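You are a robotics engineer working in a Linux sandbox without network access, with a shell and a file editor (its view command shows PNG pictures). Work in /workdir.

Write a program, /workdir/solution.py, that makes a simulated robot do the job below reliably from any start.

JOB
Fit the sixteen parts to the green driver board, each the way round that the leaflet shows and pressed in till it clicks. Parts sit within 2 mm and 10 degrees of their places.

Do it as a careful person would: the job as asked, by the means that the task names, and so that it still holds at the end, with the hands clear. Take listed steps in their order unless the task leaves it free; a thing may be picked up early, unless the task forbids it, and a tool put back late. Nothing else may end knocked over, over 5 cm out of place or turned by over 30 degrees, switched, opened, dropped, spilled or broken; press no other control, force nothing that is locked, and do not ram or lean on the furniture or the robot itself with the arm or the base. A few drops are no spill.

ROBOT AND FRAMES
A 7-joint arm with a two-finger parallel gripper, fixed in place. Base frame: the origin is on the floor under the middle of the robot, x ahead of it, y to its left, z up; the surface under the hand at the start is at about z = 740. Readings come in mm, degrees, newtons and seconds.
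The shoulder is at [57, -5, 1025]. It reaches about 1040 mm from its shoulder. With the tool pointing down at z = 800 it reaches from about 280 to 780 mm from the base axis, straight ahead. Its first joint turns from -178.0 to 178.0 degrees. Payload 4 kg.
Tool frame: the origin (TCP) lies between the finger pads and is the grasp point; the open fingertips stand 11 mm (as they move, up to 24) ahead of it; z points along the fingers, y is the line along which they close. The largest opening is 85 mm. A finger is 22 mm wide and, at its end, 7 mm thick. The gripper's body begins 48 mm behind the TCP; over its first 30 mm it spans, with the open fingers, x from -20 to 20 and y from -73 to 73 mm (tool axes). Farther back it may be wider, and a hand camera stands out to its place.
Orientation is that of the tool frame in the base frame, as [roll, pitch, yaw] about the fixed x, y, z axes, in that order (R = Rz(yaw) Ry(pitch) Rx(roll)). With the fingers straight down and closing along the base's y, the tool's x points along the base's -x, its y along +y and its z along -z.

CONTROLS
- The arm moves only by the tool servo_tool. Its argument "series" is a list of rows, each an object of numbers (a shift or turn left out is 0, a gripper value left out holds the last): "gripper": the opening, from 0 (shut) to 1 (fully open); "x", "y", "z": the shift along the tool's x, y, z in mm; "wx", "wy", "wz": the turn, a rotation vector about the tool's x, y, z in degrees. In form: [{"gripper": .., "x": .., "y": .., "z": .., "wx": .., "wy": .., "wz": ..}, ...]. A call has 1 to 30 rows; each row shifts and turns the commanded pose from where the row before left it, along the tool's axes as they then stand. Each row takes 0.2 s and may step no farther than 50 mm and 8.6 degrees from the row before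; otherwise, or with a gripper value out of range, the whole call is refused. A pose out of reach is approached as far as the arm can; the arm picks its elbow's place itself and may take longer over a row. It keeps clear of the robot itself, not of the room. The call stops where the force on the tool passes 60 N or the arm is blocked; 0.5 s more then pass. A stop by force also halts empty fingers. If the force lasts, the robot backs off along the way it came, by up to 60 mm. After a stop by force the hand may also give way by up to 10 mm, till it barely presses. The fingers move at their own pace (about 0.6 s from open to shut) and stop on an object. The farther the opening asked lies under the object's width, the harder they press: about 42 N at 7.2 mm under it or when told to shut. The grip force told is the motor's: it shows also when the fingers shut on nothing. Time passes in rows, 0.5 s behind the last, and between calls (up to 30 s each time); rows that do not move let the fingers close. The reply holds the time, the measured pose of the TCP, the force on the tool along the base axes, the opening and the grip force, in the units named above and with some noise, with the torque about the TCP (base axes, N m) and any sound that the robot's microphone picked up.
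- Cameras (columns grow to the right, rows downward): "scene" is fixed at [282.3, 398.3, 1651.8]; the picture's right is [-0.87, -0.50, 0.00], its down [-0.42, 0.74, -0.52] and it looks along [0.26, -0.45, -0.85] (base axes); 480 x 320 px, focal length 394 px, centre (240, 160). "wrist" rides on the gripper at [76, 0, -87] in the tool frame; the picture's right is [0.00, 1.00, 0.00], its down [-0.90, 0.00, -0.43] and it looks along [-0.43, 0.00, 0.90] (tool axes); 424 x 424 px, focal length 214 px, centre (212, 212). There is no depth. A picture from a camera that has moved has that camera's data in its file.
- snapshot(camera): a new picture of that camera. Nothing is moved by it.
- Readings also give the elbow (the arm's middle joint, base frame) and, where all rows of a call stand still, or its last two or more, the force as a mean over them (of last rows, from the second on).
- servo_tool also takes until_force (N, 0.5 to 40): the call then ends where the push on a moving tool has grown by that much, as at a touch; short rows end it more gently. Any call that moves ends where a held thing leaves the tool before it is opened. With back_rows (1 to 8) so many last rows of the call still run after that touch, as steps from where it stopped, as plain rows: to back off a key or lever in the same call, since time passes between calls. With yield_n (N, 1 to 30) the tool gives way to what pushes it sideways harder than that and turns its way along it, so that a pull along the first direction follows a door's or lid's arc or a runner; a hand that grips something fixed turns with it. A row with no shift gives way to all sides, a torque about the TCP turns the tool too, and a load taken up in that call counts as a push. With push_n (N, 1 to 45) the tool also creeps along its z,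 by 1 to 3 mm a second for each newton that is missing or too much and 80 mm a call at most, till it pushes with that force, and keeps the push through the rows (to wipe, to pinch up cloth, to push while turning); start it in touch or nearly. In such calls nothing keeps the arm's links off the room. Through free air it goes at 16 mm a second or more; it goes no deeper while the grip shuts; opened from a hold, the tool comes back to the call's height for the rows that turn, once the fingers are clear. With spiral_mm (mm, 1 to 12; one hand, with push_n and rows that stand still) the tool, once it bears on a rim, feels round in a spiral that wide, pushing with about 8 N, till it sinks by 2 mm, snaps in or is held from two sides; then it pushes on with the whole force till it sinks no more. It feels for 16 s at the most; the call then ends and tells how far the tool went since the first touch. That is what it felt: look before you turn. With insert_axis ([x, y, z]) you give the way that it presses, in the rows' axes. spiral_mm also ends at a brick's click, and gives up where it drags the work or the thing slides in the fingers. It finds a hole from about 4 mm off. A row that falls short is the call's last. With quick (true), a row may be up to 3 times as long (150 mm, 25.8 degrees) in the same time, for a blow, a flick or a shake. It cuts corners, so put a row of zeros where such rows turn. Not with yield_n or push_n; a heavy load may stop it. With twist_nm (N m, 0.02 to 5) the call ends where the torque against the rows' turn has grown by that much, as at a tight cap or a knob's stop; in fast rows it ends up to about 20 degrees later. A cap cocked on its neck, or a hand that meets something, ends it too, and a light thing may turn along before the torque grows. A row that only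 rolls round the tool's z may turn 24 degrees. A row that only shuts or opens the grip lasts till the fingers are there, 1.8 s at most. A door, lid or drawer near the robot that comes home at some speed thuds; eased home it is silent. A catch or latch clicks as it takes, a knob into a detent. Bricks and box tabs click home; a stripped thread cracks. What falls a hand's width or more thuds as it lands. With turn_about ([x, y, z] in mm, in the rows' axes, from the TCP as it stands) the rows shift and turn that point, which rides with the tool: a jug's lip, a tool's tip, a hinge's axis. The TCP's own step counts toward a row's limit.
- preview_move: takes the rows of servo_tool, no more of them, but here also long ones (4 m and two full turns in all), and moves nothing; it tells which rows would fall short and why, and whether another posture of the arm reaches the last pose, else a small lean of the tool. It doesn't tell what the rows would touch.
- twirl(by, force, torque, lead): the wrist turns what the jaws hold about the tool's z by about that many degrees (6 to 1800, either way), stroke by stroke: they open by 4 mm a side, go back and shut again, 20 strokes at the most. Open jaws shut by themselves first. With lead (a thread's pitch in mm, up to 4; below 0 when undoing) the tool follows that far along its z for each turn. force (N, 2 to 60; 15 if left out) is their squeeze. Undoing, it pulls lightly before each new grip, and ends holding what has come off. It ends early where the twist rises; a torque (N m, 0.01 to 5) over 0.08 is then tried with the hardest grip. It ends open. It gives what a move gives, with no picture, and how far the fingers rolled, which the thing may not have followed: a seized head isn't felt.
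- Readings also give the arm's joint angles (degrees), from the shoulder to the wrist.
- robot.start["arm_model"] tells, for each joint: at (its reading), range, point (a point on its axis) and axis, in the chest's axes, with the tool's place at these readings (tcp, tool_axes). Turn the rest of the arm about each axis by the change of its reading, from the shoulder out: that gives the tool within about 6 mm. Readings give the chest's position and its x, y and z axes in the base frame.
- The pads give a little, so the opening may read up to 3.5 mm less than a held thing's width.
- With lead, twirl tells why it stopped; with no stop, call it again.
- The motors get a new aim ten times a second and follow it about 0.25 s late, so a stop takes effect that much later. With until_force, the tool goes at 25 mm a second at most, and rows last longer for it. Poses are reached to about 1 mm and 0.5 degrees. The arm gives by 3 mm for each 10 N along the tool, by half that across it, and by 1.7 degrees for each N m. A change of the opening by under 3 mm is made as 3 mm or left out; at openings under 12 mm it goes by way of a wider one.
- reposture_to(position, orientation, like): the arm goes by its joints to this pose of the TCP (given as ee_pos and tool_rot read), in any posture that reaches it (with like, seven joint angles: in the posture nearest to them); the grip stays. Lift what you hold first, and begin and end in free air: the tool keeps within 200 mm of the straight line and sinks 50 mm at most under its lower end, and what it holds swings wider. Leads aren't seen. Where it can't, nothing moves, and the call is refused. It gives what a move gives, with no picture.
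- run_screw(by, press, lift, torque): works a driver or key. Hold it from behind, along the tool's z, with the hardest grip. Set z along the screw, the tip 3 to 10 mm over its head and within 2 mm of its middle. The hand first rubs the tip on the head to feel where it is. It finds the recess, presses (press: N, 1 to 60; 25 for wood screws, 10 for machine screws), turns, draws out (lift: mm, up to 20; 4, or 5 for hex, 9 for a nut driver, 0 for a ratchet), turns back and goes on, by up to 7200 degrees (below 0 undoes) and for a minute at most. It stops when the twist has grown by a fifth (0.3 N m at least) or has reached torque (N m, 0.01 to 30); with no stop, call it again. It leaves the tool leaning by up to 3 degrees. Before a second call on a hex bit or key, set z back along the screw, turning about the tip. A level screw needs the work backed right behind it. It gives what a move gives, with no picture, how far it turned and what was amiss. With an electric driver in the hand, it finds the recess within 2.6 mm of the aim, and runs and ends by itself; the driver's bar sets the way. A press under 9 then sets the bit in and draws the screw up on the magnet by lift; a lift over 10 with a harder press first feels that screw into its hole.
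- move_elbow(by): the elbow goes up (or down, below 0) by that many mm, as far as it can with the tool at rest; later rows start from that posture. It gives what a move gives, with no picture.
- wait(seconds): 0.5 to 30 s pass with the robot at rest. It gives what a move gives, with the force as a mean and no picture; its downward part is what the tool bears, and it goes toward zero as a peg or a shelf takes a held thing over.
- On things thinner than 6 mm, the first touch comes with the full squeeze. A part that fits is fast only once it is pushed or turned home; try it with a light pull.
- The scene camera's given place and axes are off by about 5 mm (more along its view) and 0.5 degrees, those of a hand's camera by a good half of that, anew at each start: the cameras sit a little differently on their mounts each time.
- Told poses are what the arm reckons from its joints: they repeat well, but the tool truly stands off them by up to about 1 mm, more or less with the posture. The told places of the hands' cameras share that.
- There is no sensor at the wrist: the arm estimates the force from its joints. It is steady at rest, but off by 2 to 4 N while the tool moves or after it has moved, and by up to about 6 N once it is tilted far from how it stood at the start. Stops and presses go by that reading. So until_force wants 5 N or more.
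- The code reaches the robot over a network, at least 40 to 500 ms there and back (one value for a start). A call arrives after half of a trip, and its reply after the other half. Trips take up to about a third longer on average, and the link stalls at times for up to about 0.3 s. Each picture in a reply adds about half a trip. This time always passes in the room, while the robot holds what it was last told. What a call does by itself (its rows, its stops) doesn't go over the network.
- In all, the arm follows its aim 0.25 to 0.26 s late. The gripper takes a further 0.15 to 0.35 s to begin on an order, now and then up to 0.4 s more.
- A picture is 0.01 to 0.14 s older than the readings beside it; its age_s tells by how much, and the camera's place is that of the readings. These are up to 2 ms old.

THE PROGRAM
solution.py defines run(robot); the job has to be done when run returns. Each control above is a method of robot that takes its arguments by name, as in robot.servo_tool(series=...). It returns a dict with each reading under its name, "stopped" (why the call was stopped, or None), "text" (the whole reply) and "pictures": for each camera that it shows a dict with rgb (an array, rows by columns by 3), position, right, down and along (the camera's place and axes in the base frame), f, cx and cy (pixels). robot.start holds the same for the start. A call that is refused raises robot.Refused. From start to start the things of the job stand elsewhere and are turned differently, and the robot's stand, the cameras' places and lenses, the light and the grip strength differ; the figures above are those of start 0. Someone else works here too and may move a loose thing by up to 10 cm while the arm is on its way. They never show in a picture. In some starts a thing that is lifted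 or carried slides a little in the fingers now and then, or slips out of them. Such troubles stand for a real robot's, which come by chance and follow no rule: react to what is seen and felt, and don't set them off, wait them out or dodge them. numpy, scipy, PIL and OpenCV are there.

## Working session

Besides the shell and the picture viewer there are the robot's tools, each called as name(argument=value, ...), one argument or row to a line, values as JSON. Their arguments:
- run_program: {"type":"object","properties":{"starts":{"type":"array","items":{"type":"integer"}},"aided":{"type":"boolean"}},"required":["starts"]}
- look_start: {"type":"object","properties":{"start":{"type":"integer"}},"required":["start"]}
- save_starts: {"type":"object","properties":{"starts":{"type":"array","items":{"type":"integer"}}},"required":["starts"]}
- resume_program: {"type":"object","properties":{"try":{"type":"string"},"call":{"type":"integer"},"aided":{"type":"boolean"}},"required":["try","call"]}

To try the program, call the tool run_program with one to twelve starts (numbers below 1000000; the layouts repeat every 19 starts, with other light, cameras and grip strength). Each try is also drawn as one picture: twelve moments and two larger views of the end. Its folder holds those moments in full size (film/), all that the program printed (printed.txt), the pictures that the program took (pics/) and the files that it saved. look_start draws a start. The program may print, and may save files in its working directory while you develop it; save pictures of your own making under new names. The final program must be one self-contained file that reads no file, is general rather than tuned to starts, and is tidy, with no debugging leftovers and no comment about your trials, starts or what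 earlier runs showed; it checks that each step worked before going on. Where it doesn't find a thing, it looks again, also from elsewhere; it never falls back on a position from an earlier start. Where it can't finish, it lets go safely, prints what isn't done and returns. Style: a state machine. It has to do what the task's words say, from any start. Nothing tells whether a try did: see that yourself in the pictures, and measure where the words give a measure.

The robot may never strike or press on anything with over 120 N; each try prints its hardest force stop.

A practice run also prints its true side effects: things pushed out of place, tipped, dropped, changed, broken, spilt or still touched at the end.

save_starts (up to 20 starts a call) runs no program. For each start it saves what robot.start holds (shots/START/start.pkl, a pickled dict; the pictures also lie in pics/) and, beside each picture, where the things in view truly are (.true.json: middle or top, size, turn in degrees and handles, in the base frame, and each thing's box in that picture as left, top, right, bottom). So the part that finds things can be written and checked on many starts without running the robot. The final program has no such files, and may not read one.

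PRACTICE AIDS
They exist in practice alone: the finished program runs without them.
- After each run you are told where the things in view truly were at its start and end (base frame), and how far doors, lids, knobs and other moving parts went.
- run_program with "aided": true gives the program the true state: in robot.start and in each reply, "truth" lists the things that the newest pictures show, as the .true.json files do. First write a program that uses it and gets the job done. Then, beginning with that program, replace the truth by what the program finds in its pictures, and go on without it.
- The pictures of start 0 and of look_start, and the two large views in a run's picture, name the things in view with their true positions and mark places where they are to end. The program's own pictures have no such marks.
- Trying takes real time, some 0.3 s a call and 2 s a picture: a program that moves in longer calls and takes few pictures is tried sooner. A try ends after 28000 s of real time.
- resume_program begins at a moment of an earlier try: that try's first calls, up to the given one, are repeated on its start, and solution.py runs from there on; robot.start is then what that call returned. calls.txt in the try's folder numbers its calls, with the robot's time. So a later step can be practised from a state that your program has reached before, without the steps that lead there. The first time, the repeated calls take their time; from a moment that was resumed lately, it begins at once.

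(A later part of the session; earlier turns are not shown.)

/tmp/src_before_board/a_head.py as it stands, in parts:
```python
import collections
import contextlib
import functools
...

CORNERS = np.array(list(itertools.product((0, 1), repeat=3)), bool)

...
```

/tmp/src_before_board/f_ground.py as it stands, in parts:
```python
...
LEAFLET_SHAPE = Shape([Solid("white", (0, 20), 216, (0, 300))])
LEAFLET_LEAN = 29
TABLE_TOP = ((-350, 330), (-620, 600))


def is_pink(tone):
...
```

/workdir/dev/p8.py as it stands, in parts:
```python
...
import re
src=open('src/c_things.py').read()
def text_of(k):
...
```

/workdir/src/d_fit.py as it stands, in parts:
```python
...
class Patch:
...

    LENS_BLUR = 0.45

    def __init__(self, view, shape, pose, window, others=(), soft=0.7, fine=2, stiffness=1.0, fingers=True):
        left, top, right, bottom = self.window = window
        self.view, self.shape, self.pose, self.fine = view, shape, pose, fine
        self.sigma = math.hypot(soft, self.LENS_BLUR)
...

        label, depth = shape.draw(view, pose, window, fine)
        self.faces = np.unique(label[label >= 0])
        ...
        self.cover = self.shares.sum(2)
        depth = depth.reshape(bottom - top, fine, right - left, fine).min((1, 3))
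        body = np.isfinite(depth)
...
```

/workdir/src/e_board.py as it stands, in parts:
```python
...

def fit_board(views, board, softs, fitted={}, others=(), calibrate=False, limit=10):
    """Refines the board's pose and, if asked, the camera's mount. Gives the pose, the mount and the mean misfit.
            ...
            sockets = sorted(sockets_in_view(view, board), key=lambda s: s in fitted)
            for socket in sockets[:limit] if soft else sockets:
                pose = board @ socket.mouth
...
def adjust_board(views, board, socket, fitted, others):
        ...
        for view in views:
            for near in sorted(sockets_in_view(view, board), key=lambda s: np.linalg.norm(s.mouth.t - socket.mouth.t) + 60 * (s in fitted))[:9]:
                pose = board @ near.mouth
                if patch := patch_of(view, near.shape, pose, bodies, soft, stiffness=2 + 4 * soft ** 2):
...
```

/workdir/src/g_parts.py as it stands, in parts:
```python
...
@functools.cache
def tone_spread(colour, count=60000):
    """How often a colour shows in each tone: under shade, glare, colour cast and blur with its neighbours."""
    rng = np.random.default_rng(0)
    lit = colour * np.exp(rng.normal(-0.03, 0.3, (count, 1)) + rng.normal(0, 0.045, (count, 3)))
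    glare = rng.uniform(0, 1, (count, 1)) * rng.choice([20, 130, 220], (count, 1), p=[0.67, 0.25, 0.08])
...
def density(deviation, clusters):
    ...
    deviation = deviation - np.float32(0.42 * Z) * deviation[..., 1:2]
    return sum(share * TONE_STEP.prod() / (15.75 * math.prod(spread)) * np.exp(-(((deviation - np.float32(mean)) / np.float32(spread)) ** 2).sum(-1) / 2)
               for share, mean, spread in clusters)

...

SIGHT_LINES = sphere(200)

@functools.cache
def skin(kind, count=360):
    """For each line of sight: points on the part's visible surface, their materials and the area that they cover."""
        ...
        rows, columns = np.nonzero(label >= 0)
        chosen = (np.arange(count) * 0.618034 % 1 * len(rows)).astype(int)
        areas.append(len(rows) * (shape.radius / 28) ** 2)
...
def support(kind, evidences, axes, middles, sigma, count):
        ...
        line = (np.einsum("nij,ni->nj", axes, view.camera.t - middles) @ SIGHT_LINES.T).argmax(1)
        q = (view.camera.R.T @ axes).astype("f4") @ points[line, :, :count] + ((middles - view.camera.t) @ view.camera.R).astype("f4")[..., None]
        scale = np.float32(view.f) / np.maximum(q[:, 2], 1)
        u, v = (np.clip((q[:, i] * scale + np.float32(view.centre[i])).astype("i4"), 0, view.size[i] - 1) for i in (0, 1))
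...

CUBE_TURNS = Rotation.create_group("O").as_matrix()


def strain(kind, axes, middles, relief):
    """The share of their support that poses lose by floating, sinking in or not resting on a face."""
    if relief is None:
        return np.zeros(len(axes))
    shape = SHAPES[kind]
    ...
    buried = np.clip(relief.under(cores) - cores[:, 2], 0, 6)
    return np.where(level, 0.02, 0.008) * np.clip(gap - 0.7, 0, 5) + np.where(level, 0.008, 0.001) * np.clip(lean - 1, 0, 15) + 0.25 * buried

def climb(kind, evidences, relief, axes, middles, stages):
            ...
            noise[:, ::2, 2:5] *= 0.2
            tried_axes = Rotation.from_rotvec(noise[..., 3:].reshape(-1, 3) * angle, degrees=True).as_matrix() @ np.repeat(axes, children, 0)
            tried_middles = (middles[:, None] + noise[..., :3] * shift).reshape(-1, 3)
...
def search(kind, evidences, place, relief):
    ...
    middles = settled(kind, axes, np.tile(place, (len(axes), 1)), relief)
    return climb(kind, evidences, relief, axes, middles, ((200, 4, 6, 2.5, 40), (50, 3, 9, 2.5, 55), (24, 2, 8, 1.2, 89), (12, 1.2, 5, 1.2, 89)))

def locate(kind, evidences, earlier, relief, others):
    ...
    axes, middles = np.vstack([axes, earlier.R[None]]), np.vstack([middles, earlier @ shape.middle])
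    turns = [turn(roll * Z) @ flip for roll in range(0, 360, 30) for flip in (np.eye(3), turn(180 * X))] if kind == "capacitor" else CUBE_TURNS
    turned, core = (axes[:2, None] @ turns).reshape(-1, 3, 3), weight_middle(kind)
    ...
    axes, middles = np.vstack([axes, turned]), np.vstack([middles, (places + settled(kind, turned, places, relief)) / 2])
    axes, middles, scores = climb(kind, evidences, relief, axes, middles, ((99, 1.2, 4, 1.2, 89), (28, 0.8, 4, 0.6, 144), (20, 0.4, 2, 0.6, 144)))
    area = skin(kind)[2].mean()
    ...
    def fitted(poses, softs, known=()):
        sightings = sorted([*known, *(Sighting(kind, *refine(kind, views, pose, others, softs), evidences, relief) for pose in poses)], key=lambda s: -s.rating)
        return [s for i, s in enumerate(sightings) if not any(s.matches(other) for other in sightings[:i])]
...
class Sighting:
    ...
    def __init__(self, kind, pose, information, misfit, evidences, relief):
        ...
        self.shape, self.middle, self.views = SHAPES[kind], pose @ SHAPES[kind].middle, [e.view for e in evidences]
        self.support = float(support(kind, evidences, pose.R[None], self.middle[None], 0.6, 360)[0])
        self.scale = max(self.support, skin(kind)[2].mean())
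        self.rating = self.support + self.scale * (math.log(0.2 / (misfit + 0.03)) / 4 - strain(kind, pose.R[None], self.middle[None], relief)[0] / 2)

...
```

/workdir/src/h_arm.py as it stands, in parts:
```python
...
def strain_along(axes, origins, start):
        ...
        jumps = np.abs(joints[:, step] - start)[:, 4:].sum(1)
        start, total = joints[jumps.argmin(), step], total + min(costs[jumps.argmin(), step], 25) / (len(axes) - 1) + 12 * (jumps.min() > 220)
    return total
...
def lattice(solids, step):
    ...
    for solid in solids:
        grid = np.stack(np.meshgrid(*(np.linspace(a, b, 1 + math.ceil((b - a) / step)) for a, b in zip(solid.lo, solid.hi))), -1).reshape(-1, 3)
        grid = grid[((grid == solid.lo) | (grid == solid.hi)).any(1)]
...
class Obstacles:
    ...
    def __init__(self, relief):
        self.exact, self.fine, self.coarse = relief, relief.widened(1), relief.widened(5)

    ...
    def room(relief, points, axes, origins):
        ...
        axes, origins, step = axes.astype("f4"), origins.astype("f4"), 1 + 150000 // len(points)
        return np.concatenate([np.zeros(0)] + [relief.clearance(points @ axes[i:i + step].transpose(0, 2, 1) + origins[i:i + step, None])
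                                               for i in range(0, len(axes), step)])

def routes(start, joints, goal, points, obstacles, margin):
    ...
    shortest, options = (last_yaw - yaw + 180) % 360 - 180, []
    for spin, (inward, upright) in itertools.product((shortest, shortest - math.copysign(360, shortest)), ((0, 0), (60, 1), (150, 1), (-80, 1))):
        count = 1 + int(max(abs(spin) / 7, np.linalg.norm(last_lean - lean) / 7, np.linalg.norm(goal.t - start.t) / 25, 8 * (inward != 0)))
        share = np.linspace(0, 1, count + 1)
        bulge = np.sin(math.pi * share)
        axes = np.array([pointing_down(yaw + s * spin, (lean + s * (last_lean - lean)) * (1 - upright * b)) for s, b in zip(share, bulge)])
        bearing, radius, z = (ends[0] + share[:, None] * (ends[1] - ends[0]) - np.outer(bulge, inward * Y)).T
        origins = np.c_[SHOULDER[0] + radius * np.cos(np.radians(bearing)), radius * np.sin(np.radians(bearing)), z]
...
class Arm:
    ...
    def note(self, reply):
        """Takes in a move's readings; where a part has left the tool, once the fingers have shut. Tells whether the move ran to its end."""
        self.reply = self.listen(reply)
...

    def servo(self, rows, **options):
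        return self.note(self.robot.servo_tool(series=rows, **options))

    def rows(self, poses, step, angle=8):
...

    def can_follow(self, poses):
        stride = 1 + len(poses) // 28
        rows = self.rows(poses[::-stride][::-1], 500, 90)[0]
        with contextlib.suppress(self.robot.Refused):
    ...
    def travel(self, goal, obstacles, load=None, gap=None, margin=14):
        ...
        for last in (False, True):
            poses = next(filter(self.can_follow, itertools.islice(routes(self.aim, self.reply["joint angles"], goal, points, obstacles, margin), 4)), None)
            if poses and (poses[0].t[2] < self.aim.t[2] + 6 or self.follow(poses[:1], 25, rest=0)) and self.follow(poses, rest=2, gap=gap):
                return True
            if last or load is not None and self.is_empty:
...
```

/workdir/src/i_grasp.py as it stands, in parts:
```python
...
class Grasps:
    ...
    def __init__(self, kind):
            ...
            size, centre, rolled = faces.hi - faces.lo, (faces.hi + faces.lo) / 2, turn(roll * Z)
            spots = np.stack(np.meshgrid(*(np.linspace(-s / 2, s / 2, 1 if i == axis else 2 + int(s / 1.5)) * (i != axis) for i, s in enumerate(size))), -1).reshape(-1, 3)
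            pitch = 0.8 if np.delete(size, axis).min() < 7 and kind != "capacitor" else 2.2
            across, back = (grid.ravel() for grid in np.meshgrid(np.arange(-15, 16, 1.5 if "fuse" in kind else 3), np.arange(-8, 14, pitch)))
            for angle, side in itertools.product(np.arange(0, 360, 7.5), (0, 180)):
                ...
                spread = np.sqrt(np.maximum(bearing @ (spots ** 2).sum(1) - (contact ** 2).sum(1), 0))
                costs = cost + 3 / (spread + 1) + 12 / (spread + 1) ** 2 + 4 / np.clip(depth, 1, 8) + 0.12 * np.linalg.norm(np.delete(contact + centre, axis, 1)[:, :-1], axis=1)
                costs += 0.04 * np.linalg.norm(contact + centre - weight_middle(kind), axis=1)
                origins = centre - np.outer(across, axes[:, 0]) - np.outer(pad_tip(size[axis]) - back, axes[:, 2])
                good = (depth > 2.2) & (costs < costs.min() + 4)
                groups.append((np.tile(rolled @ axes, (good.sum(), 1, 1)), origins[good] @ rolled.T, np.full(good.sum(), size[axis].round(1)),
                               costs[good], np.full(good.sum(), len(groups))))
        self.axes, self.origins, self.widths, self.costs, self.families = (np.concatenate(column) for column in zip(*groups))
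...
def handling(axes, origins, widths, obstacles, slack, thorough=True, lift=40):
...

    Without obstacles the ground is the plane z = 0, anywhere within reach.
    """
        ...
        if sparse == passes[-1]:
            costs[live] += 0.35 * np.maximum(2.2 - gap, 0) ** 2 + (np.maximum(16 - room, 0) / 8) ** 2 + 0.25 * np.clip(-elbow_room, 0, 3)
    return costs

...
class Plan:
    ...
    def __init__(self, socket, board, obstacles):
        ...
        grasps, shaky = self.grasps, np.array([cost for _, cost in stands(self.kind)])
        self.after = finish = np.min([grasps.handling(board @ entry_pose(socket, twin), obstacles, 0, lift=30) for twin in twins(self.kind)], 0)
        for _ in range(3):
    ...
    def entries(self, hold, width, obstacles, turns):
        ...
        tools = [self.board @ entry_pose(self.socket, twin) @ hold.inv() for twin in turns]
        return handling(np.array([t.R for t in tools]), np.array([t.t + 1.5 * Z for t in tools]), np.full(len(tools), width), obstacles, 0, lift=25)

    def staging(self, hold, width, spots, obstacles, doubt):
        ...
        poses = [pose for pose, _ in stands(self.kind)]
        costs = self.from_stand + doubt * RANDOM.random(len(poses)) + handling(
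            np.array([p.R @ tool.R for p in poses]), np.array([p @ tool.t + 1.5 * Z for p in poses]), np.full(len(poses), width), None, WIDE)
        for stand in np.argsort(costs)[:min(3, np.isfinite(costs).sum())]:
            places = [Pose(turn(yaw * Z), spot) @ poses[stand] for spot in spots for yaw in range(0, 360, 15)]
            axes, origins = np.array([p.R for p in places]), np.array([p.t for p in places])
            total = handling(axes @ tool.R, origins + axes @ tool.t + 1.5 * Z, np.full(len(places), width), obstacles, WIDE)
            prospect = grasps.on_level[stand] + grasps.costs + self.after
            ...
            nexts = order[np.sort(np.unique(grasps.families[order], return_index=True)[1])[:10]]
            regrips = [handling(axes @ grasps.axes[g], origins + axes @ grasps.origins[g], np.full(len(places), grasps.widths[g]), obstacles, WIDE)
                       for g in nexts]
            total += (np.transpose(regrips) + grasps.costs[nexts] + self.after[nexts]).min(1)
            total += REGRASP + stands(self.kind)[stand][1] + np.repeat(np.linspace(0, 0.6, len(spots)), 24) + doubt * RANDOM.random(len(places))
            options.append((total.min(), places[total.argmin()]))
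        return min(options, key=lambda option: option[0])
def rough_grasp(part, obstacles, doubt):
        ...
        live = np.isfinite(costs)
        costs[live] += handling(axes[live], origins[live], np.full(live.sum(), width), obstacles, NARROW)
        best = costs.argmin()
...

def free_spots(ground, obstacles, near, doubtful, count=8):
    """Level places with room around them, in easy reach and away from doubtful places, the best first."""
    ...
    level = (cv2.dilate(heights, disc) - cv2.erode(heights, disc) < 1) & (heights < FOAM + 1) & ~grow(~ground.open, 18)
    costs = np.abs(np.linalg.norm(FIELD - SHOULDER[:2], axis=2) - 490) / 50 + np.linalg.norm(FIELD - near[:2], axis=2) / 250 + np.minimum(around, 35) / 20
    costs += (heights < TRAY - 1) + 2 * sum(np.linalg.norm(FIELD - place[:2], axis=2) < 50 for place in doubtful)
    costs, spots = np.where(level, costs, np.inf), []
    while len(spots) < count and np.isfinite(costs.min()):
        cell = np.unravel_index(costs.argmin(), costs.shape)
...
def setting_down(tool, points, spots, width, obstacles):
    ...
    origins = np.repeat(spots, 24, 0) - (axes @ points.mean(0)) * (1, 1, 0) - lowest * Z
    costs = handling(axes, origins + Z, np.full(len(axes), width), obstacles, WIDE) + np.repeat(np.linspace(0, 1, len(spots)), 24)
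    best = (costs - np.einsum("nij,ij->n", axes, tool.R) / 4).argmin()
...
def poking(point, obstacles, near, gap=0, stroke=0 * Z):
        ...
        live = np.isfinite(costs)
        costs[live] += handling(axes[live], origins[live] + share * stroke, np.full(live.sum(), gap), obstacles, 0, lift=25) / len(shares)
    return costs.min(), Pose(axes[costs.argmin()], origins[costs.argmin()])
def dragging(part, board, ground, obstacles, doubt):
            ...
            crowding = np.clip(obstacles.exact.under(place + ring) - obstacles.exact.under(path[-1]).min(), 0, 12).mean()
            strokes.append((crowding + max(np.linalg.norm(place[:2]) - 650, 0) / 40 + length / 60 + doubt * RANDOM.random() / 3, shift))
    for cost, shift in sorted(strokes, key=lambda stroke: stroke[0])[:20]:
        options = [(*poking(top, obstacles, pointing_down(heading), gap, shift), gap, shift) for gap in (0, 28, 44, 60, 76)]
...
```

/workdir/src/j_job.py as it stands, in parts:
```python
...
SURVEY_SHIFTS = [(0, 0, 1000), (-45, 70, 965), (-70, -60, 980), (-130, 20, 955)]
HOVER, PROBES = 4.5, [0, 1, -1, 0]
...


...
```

```bash
cd /workdir && cat > /tmp/e1.py <<'E'
exec(open('dev/ed.py').read())
def wrap(p,a,n):
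    "break the line at the mark | in a, with n spaces of indent"
    i=a.index('¶');sub('src/'+p,a.replace('¶',''),a[:i].rstrip(' ')+'\n'+' '*n+a[i+1:])
wrap('c_things.py','(125, 80, 0), ¶(1, 0, -22) + np.roll',42)
wrap('e_board.py','view.tool)], soft, ¶stiffness=2 + 4 * soft ** 2, fingers=False',32)
wrap('e_board.py','weights, rows, rows), ¶np.einsum',35)
sub('src/e_board.py','''            for near in sorted(sockets_in_view(view, board), key=lambda s: np.linalg.norm(s.mouth.t - socket.mouth.t) + 60 * (s in fitted))[:9]:
''','''            shown = sockets_in_view(view, board)
            for near in sorted(shown, key=lambda s: np.linalg.norm(s.mouth.t - socket.mouth.t) + 60 * (s in fitted))[:9]:
''')
sub('src/e_board.py','softs, fitted={}, others=(), calibrate=False, limit=10)','softs, fitted, others=(), calibrate=False)')
sub('src/e_board.py','sockets[:limit]','sockets[:10]')
wrap('f_ground.py','np.ptp(y) / 2 + rim) ¶for x, y',13)
wrap('g_parts.py','"black", "gold"))], ¶[(200',18)
wrap('g_parts.py','(0.07, 0.06, 0.015)), ¶(0.27',16)
sub('src/g_parts.py','''    return sum(share * TONE_STEP.prod() / (15.75 * math.prod(spread)) * np.exp(-(((deviation - np.float32(mean)) / np.float32(spread)) ** 2).sum(-1) / 2)
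               for share, mean, spread in clusters)''','''    return sum(share * TONE_STEP.prod() / (15.75 * math.prod(spread))
               * np.exp(-(((deviation - np.float32(mean)) / np.float32(spread)) ** 2).sum(-1) / 2) for share, mean, spread in clusters)''')
wrap('g_parts.py','X.astype("f4"))) ¶for by in',23)
sub('src/g_parts.py','''points[line, :, :count] + ((middles''','''points[line, :, :count]
        q += ((middles''')
sub('src/g_parts.py','''    return np.where(level, 0.02, 0.008) * np.clip(gap - 0.7, 0, 5) + np.where(level, 0.008, 0.001) * np.clip(lean - 1, 0, 15) + 0.25 * buried''',
'''    floating = np.where(level, 0.02, 0.008) * np.clip(gap - 0.7, 0, 5)
    return floating + np.where(level, 0.008, 0.001) * np.clip(lean - 1, 0, 15) + 0.25 * buried''')
sub('src/g_parts.py','''            tried_axes = Rotation.from_rotvec(noise[..., 3:].reshape(-1, 3) * angle, degrees=True).as_matrix() @ np.repeat(axes, children, 0)''',
'''            turns = Rotation.from_rotvec(noise[..., 3:].reshape(-1, 3) * angle, degrees=True).as_matrix()
            tried_axes = turns @ np.repeat(axes, children, 0)''')
sub('src/g_parts.py','''axes, middles, ((200, 4, 6, 2.5, 40), (50, 3, 9, 2.5, 55), (24, 2, 8, 1.2, 89), (12, 1.2, 5, 1.2, 89)))''','axes, middles, ROUGH_CLIMB)')
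sub('src/g_parts.py','''axes, middles, ((99, 1.2, 4, 1.2, 89), (28, 0.8, 4, 0.6, 144), (20, 0.4, 2, 0.6, 144)))''','axes, middles, FINE_CLIMB)')
sub('src/g_parts.py','''CUBE_TURNS = Rotation.create_group("O").as_matrix()
''','''CUBE_TURNS = Rotation.create_group("O").as_matrix()
BARREL_TURNS = [turn(roll * Z) @ flip for roll in range(0, 360, 30) for flip in (np.eye(3), turn(180 * X))]

# The stages of a climb: poses kept, step in mm and in degrees, blur of the evidence, points on the part.
ROUGH_CLIMB = ((200, 4, 6, 2.5, 40), (50, 3, 9, 2.5, 55), (24, 2, 8, 1.2, 89), (12, 1.2, 5, 1.2, 89))
FINE_CLIMB = ((99, 1.2, 4, 1.2, 89), (28, 0.8, 4, 0.6, 144), (20, 0.4, 2, 0.6, 144))
''')
sub('src/g_parts.py','''turns = [turn(roll * Z) @ flip for roll in range(0, 360, 30) for flip in (np.eye(3), turn(180 * X))] if kind''','turns = BARREL_TURNS if kind')
wrap('g_parts.py','in zip(axes, middles, scores) ¶if score',13)
sub('src/g_parts.py','''        sightings = sorted([*known, *(Sighting(kind, *refine(kind, views, pose, others, softs), evidences, relief) for pose in poses)], key=lambda s: -s.rating)''',
'''        new = [Sighting(kind, *refine(kind, views, pose, others, softs), evidences, relief) for pose in poses]
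        sightings = sorted([*known, *new], key=lambda s: -s.rating)''')
sub('src/g_parts.py','''        self.rating = self.support + self.scale * (math.log(0.2 / (misfit + 0.03)) / 4 - strain(kind, pose.R[None], self.middle[None], relief)[0] / 2)''',
'''        unrest = strain(kind, pose.R[None], self.middle[None], relief)[0]
        self.rating = self.support + self.scale * (math.log(0.2 / (misfit + 0.03)) / 4 - unrest / 2)''')
wrap('g_parts.py','(math.inf, 0.1, 0.42)) ¶if misfit',18)
wrap('g_parts.py','.max() < 2 ¶for a, b',19)
wrap('g_parts.py','150)) ** 3 ¶for e, (uv',15)
wrap('g_parts.py','2.5), uv) ¶for e, (uv, _)',19)
sub('src/g_parts.py','def tone_spread(colour, count=60000):','def tone_spread(colour):')
sub('src/g_parts.py','    rng = np.random.default_rng(0)\n','    rng, count = np.random.default_rng(0), 60000\n')
sub('src/g_parts.py','def skin(kind, count=360):','def skin(kind):')
sub('src/g_parts.py','(np.arange(count) * 0.618034','(np.arange(SKIN_POINTS) * 0.618034')
sub('src/g_parts.py','SIGHT_LINES = sphere(200)','SIGHT_LINES, SKIN_POINTS = sphere(200), 360')
sub('src/g_parts.py','self.middle[None], 0.6, 360)','self.middle[None], 0.6, SKIN_POINTS)')
sub('src/d_fit.py','''    LENS_BLUR = 0.45
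''','''    LENS_BLUR, FINE = 0.45, 2
''')
sub('src/d_fit.py','soft=0.7, fine=2, stiffness','soft=0.7, stiffness')
sub('src/d_fit.py','self.view, self.shape, self.pose, self.fine = view, shape, pose, fine','self.view, self.shape, self.pose = view, shape, pose')
sub('src/d_fit.py','window, fine)','window, self.FINE)')
sub('src/d_fit.py','bottom - top, fine, right - left, fine)','bottom - top, self.FINE, right - left, self.FINE)')
sub('src/d_fit.py','self.fine','self.FINE',0)
sub('src/d_fit.py','''**options):
    window = shape.window''','''**options):
    """The patch of a shape in a view; None if too little of it shows."""
    window = shape.window''')
sub('src/h_arm.py','''        start, total = joints[jumps.argmin(), step], total + min(costs[jumps.argmin(), step], 25) / (len(axes) - 1) + 12 * (jumps.min() > 220)''',
'''        start = joints[jumps.argmin(), step]
        total += min(costs[jumps.argmin(), step], 25) / (len(axes) - 1) + 12 * (jumps.min() > 220)''')
sub('src/h_arm.py','''        grid = np.stack(np.meshgrid(*(np.linspace(a, b, 1 + math.ceil((b - a) / step)) for a, b in zip(solid.lo, solid.hi))), -1).reshape(-1, 3)''',
'''        grid = mesh(np.linspace(a, b, 1 + math.ceil((b - a) / step)) for a, b in zip(solid.lo, solid.hi))''')
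sub('src/a_head.py','''CORNERS = ''','''def mesh(ticks):
    """All points of the grid with these ticks along x, y and z."""
    return np.stack(np.meshgrid(*ticks), -1).reshape(-1, 3)


CORNERS = ''')
wrap('h_arm.py','(-117, -85)), ¶Solid',12)
sub('src/h_arm.py','''        return np.concatenate([np.zeros(0)] + [relief.clearance(points @ axes[i:i + step].transpose(0, 2, 1) + origins[i:i + step, None])
                                               for i in range(0, len(axes), step)])''',
'''        batches = (points @ axes[i:i + step].transpose(0, 2, 1) + origins[i:i + step, None] for i in range(0, len(axes), step))
        return np.concatenate([np.zeros(0), *map(relief.clearance, batches)])''')
sub('src/h_arm.py','''    for spin, (inward, upright) in itertools.product((shortest, shortest - math.copysign(360, shortest)), ((0, 0), (60, 1), (150, 1), (-80, 1))):
        count = 1 + int(max(abs(spin) / 7, np.linalg.norm(last_lean - lean) / 7, np.linalg.norm(goal.t - start.t) / 25, 8 * (inward != 0)))
        share = np.linspace(0, 1, count + 1)
        bulge = np.sin(math.pi * share)
        axes = np.array([pointing_down(yaw + s * spin, (lean + s * (last_lean - lean)) * (1 - upright * b)) for s, b in zip(share, bulge)])
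''','''    spins, tilt = (shortest, shortest - math.copysign(360, shortest)), last_lean - lean
    for spin, (inward, upright) in itertools.product(spins, ((0, 0), (60, 1), (150, 1), (-80, 1))):
        count = 1 + int(max(abs(spin) / 7, np.linalg.norm(tilt) / 7, np.linalg.norm(goal.t - start.t) / 25, 8 * (inward != 0)))
        share = np.linspace(0, 1, count + 1)
        bulge = np.sin(math.pi * share)
        axes = np.array([pointing_down(yaw + s * spin, (lean + s * tilt) * (1 - upright * b)) for s, b in zip(share, bulge)])
''')
sub('src/h_arm.py','''Takes in a move's readings; where a part has left the tool, once the fingers have shut. Tells whether the move ran to its end.''',
'''Takes in a move's readings and tells whether it ran to its end. If a part has left the tool, it lets the fingers shut.''')
sub('src/h_arm.py','''            poses = next(filter(self.can_follow, itertools.islice(routes(self.aim, self.reply["joint angles"], goal, points, obstacles, margin), 4)), None)
            if poses and (poses[0].t[2] < self.aim.t[2] + 6 or self.follow(poses[:1], 25, rest=0)) and self.follow(poses, rest=2, gap=gap):
''','''            ways = routes(self.aim, self.reply["joint angles"], goal, points, obstacles, margin)
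            poses = next(filter(self.can_follow, itertools.islice(ways, 4)), None)
            risen = poses and (poses[0].t[2] < self.aim.t[2] + 6 or self.follow(poses[:1], 25, rest=0))
            if risen and self.follow(poses, rest=2, gap=gap):
''')
sub('src/h_arm.py','''    def can_follow(self, poses):
''','''    def can_follow(self, poses):
        """Whether the robot's preview says that it reaches all of these poses."""
''')
wrap('i_grasp.py','(6.2, 31.7)), 0.5), ¶(2,',14)
sub('src/i_grasp.py','''            spots = np.stack(np.meshgrid(*(np.linspace(-s / 2, s / 2, 1 if i == axis else 2 + int(s / 1.5)) * (i != axis) for i, s in enumerate(size))), -1).reshape(-1, 3)''',
'''            spots = mesh([0.0] if i == axis else np.linspace(-s / 2, s / 2, 2 + int(s / 1.5)) for i, s in enumerate(size))''')
sub('src/i_grasp.py','''            across, back = (grid.ravel() for grid in np.meshgrid(np.arange(-15, 16, 1.5 if "fuse" in kind else 3), np.arange(-8, 14, pitch)))''',
'''            across, back = map(np.ravel, np.meshgrid(np.arange(-15, 16, 1.5 if "fuse" in kind else 3), np.arange(-8, 14, pitch)))''')
sub('src/i_grasp.py','''np.clip(depth, 1, 8) + 0.12 * np.linalg.norm(np.delete''','''np.clip(depth, 1, 8)
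                costs += 0.12 * np.linalg.norm(np.delete''')
sub('src/i_grasp.py','''origins[good] @ rolled.T, np.full(good.sum(), size[axis].round(1)),
                               costs[good],''','''origins[good] @ rolled.T,
                               np.full(good.sum(), size[axis].round(1)), costs[good],''')
sub('src/i_grasp.py','''/ 8) ** 2 + 0.25 * np.clip(-elbow_room, 0, 3)''','''/ 8) ** 2
            costs[live] += 0.25 * np.clip(-elbow_room, 0, 3)''')
sub('src/i_grasp.py','''        self.after = finish = np.min([grasps.handling(board @ entry_pose(socket, twin), obstacles, 0, lift=30) for twin in twins(self.kind)], 0)''',
'''        entries = [board @ entry_pose(socket, twin) for twin in twins(self.kind)]
        self.after = finish = np.min([grasps.handling(entry, obstacles, 0, lift=30) for entry in entries], 0)''')
sub('src/i_grasp.py','''        return handling(np.array([t.R for t in tools]), np.array([t.t + 1.5 * Z for t in tools]), np.full(len(tools), width), obstacles, 0, lift=25)''',
'''        axes, origins = stacked(tools)
        return handling(axes, origins + 1.5 * Z, width, obstacles, 0, lift=25)''')
sub('src/a_head.py','''def mesh(ticks):''','''def stacked(poses):
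    """The axes and the origins of poses, as two arrays."""
    return np.array([pose.R for pose in poses]), np.array([pose.t for pose in poses])


def mesh(ticks):''')
sub('src/i_grasp.py','''        costs = self.from_stand + doubt * RANDOM.random(len(poses)) + handling(
            np.array([p.R @ tool.R for p in poses]), np.array([p @ tool.t + 1.5 * Z for p in poses]), np.full(len(poses), width), None, WIDE)''',
'''        axes, origins = stacked([pose @ tool for pose in poses])
        costs = self.from_stand + doubt * RANDOM.random(len(poses)) + handling(axes, origins + 1.5 * Z, width, None, WIDE)''')
sub('src/i_grasp.py','axes, origins = np.array([p.R for p in places]), np.array([p.t for p in places])','axes, origins = stacked(places)')
sub('src/i_grasp.py','np.full(len(places), width)','width')
sub('src/i_grasp.py','''np.full(len(places), grasps.widths[g]), obstacles, WIDE)
                       for g in nexts]''','''grasps.widths[g], obstacles, WIDE) for g in nexts]''')
sub('src/i_grasp.py','np.full(live.sum(), width)','width')
sub('src/i_grasp.py','np.full(len(axes), width)','width')
sub('src/i_grasp.py','np.full(live.sum(), gap)','gap')
sub('src/i_grasp.py','''np.linspace(0, 0.6, len(spots)), 24) + doubt''','''np.linspace(0, 0.6, len(spots)), 24)
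            total += doubt''')
sub('src/i_grasp.py','''axis=2) / 250 + np.minimum(around, 35) / 20
    costs += (heights < TRAY - 1) + 2''','''axis=2) / 250
    costs += np.minimum(around, 35) / 20 + (heights < TRAY - 1)
    costs += 2''')
sub('src/i_grasp.py','doubtful, count=8)','doubtful)')
sub('src/i_grasp.py','len(spots) < count and','len(spots) < 8 and')
sub('src/i_grasp.py','''            strokes.append((crowding + max(np.linalg.norm(place[:2]) - 650, 0) / 40 + length / 60 + doubt * RANDOM.random() / 3, shift))
    for cost, shift in''','''            remoteness = max(np.linalg.norm(place[:2]) - 650, 0)
            strokes.append((crowding + remoteness / 40 + length / 60 + doubt * RANDOM.random() / 3, shift))
    for _, shift in''')
J='src/j_job.py'
sub(J,'''        return ([(s.shape, self.board @ s.mouth) for s in SOCKETS] + [(SHAPES[s.kind], self.board @ pose) for s, pose in self.fitted.items()]
''','''        return ([(s.shape, self.board @ s.mouth) for s in SOCKETS]
                + [(SHAPES[s.kind], self.board @ pose) for s, pose in self.fitted.items()]
''')
sub(J,'(None, None, 2.2, 1.5, 1, 0.7, 0.7)','BOARD_STEPS',0)
sub(J,'''HOVER, PROBES''','''BOARD_STEPS = (None, None, 2.2, 1.5, 1, 0.7, 0.7)
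HOVER, PROBES''')
sub(J,'''            if count > 2 and lead(sightings) > 0.145 - 0.015 * count and self.part.misfit < (0.45 if self.part.kind in MODULE_TOPS else 0.27):
''','''            fits = self.part.misfit < (0.45 if self.part.kind in MODULE_TOPS else 0.27)
            if count > 2 and fits and lead(sightings) > 0.145 - 0.015 * count:
''')
sub(J,'''        seen = Sighting(part.kind, *refine(part.kind, [view], expected, self.bodies(part), prior=prior, wary=True), self.evidences([view], part), None)
''','''        fit = refine(part.kind, [view], expected, self.bodies(part), prior=prior, wary=True)
        seen = Sighting(part.kind, *fit, self.evidences([view], part), None)
''')
sub(J,'''        goal = (board @ self.tipped.inv() @ arm.aim).shifted((self.tipped @ mouth - board @ mouth) @ down * down + (self.borne - force) * arm.give())
''','''        sinking = (board @ mouth - self.tipped @ mouth) @ down
        goal = (board @ self.tipped.inv() @ arm.aim).shifted((self.borne - force) * arm.give() - sinking * down)
''')
sub(J,'Looks the board over. Feels for a part that does not show in its socket or may have popped out, and goes back to sockets that are empty.',
 'Looks the board over, feels for parts that do not show or may have popped out, and goes back to empty sockets.')
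E
python3 /tmp/e1.py && awk 'length>135 {print FILENAME":"FNR": "$0}' src/*.py; grep -n "widths" src/i_grasp.py
```

```text
src/i_grasp.py:157:             regrips = [handling(axes @ grasps.axes[g], origins + axes @ grasps.origins[g], grasps.widths[g], obstacles, WIDE) for g in nexts]
48:    """Many ways to hold one kind of part: tool axes and origins in the part's frame, widths and costs."""
71:        self.axes, self.origins, self.widths, self.costs, self.families = (np.concatenate(column) for column in zip(*groups))
75:        return handling(pose.R @ self.axes[chosen], pose @ self.origins[chosen], self.widths[chosen], obstacles, slack, **options)
81:def handling(axes, origins, widths, obstacles, slack, thorough=True, lift=40):
92:    for width, sparse in itertools.product(np.unique(widths), passes):
93:        live = np.nonzero(np.isfinite(costs) & (widths == width))[0]
135:                    options.append((exact.min(), Pose(grasps.axes[best], grasps.origins[best]), grasps.widths[best], slack))
157:            regrips = [handling(axes @ grasps.axes[g], origins + axes @ grasps.origins[g], grasps.widths[g], obstacles, WIDE) for g in nexts]
```

```bash
cd /workdir && cat > /tmp/e2.py <<'E'
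exec(open('dev/ed.py').read())
sub('src/i_grasp.py','''grasps.widths[g], obstacles, WIDE) for g in nexts]''','''grasps.widths[g], obstacles, WIDE)
                       for g in nexts]''')
sub('src/i_grasp.py','''    Without obstacles the ground is the plane z = 0, anywhere within reach.''','''    widths is one opening, or one for each pose. Without obstacles the ground is the plane z = 0, anywhere within reach.''')
sub('src/a_head.py','import collections\n','''"""Fits the sixteen parts to the driver board, in the leaflet's order and each the way round that it shows.

Everything is found with the wrist camera, by fitting shape models to its pictures. The job is a state machine (class Job):

    survey -> choose -> inspect -> pick -> weigh -> carry -> align -> insert -> release -> verify -> choose ...
    ... choose -> review -> leave -> report

seek looks for a part that is not where it was, stage and drag bring a part into a pose in which it can be gripped,
press pushes home a part that has not clicked yet, and put_aside, lost, unblock, resurvey and recover deal with trouble.
Lengths are in mm, angles in degrees and forces in newtons.
"""

import collections
''')
J='src/j_job.py'
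between(J,'''        board, tray = spot_board(views), find_tray(views)''','''            self.board, self.ground = board, Ground''','''        board, tray = spot_board(views), find_tray(views)
        leaflet = tray and find_leaflet(views, tray)
        if tray and not leaflet and self.tries["survey"] > 1:
            leaflet = tray @ BEHIND_TRAY
        if board and leaflet:
''')
sub('src/f_ground.py','''LEAFLET_LEAN = 29
''','''LEAFLET_LEAN = 29
# Where the leaflet does not show from any side, the hand keeps out of the whole space behind the tray.
BEHIND_TRAY = Pose(turn(LEAFLET_LEAN * Y), (TRAY_SHAPE.hi[0] + 20, 0, 0))
''')
sub(J,'''    def look_over_table(self):
''','''    def look_over_table(self):
        """Views of the whole table, from other places than the last time."""
''')
sub(J,'''    def set_down(self, tool, view):
''','''    def set_down(self, tool, view):
        """Lowers the part until it touches the ground near this tool pose, and lets go of it."""
''')
sub(J,'''    def release(self):
''','''    def release(self):
        """Lets go of the part in its socket."""
''')
sub(J,'''        """The part has left the fingers: it is looked for below them."""
''','''        """The part has left the fingers: it is looked for below them."""
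        print(f"The {self.socket.kind} has left the fingers.")
''')
sub(J,'''        """The part is as deep as it goes, though no click was heard."""
''','''        """The part is as deep as it goes, so there is no click to wait for."""
        if not self.tries["reviewed", self.socket]:
            print(f"The {self.socket.kind} is as deep as it goes, but no click was heard.")
''')
between(J,'    def recover(self):',None,'''    def recover(self):
        """After a call that was refused or a step that could not be worked out: takes the hand up and frees it."""
        self.tries["broken off"] += 1
        self.arm.withdraw(30 * Z)
        if self.tries["broken off"] > 8:
            return self.leave
        if self.hold:
            return self.put_aside
        return self.choose if self.ground else self.survey

    def leave(self):
        """Lowers what is still held until it touches, lets go and takes the open hand up, clear of everything."""
        arm = self.arm
        if self.hold and not arm.is_empty:
            arm.shift(min(TABLE - arm.aim.t[2], 0) * Z, 4, until_force=TOUCH)
            arm.open(arm.gap + 2 * WIDE)
        arm.shift(max(CLEAR - arm.aim.t[2], 0) * Z)
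        arm.open(OPEN)
        if self.board:
            arm.travel(Pose(pointing_down(yaw_and_lean(arm.aim.R)[0]), (*self.board.t[:2], CLEAR)), self.obstacles())
        return self.report

    def report(self):
        """Tells what is not done."""
        left = [s.kind for s in SOCKETS if s not in self.fitted]
        print("Not fitted: " + ", ".join(left) + "." if left else "All sixteen parts are fitted.")


def run(robot):
    """Runs the job's states until there is no next one."""
    job = Job(robot)
    state = job.survey
    while state:
        try:
            state = state()
        except (robot.Refused, ArithmeticError, LookupError, ValueError) as trouble:
            print(f"The step {state.__name__} was broken off: {trouble}")
            state = {job.recover: job.leave, job.leave: job.report}.get(state, job.recover)
''')
sub(J,'''PICKS_PER_ROUND, ROUNDS = 12, 2
''','''PICKS_PER_ROUND, ROUNDS = 12, 2
CLEAR = BOARD_TOP + 200
''')
E
python3 /tmp/e2.py && python3 dev/unused.py && dev/build.sh final && cat > /tmp/cmp.py <<'E'
import glob,numpy as np,os
os.environ['OPENBLAS_NUM_THREADS']='1'
def L(d):
    g={}
    for f in sorted(glob.glob(d+'/*.py')): exec(compile(open(f).read(),f,'exec'),g)
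    return g
A,B=L('/workdir/bak/032' if glob.glob('/workdir/bak/032/*.py') else '/workdir/bak/032/src'),L('/workdir/src')
for k in A['SHAPES']:
    a,b=A['grasps_of'](k),B['grasps_of'](k)
    print(k,a.axes.shape==b.axes.shape and np.allclose(a.costs,b.costs) and np.allclose(a.origins,b.origins) and np.allclose(a.on_level,b.on_level),np.allclose(A['skin'](k)[0],B['skin'](k)[0]))
print(all(np.allclose(x,y) for x,y in zip(A['hand_points'](20,2),B['hand_points'](20,2))))
E
ls bak/032; python3 /tmp/cmp.py
```

```text
unused def run
no docstring: ['__init__', '__init__', '__init__', 'dullness', 'with_bodies', '__init__', '__init__', '__init__', '__init__', '__init__', '__init__']
2449 solution.py
a_head.py
b_shape.py
c_things.py
d_fit.py
e_board.py
f_ground.py
g_parts.py
h_arm.py
i_grasp.py
j_job.py
controller True True
chip True True
capacitor True True
power module True True
driver True True
plug True True
relay True True
yellow fuse True True
red fuse True True
True
```

```bash
cd /workdir && mkdir -p bak/033 && cp src/*.py bak/033/ && dev/build.sh "BUDGET=6000"
```

```text
2550 solution.py
```

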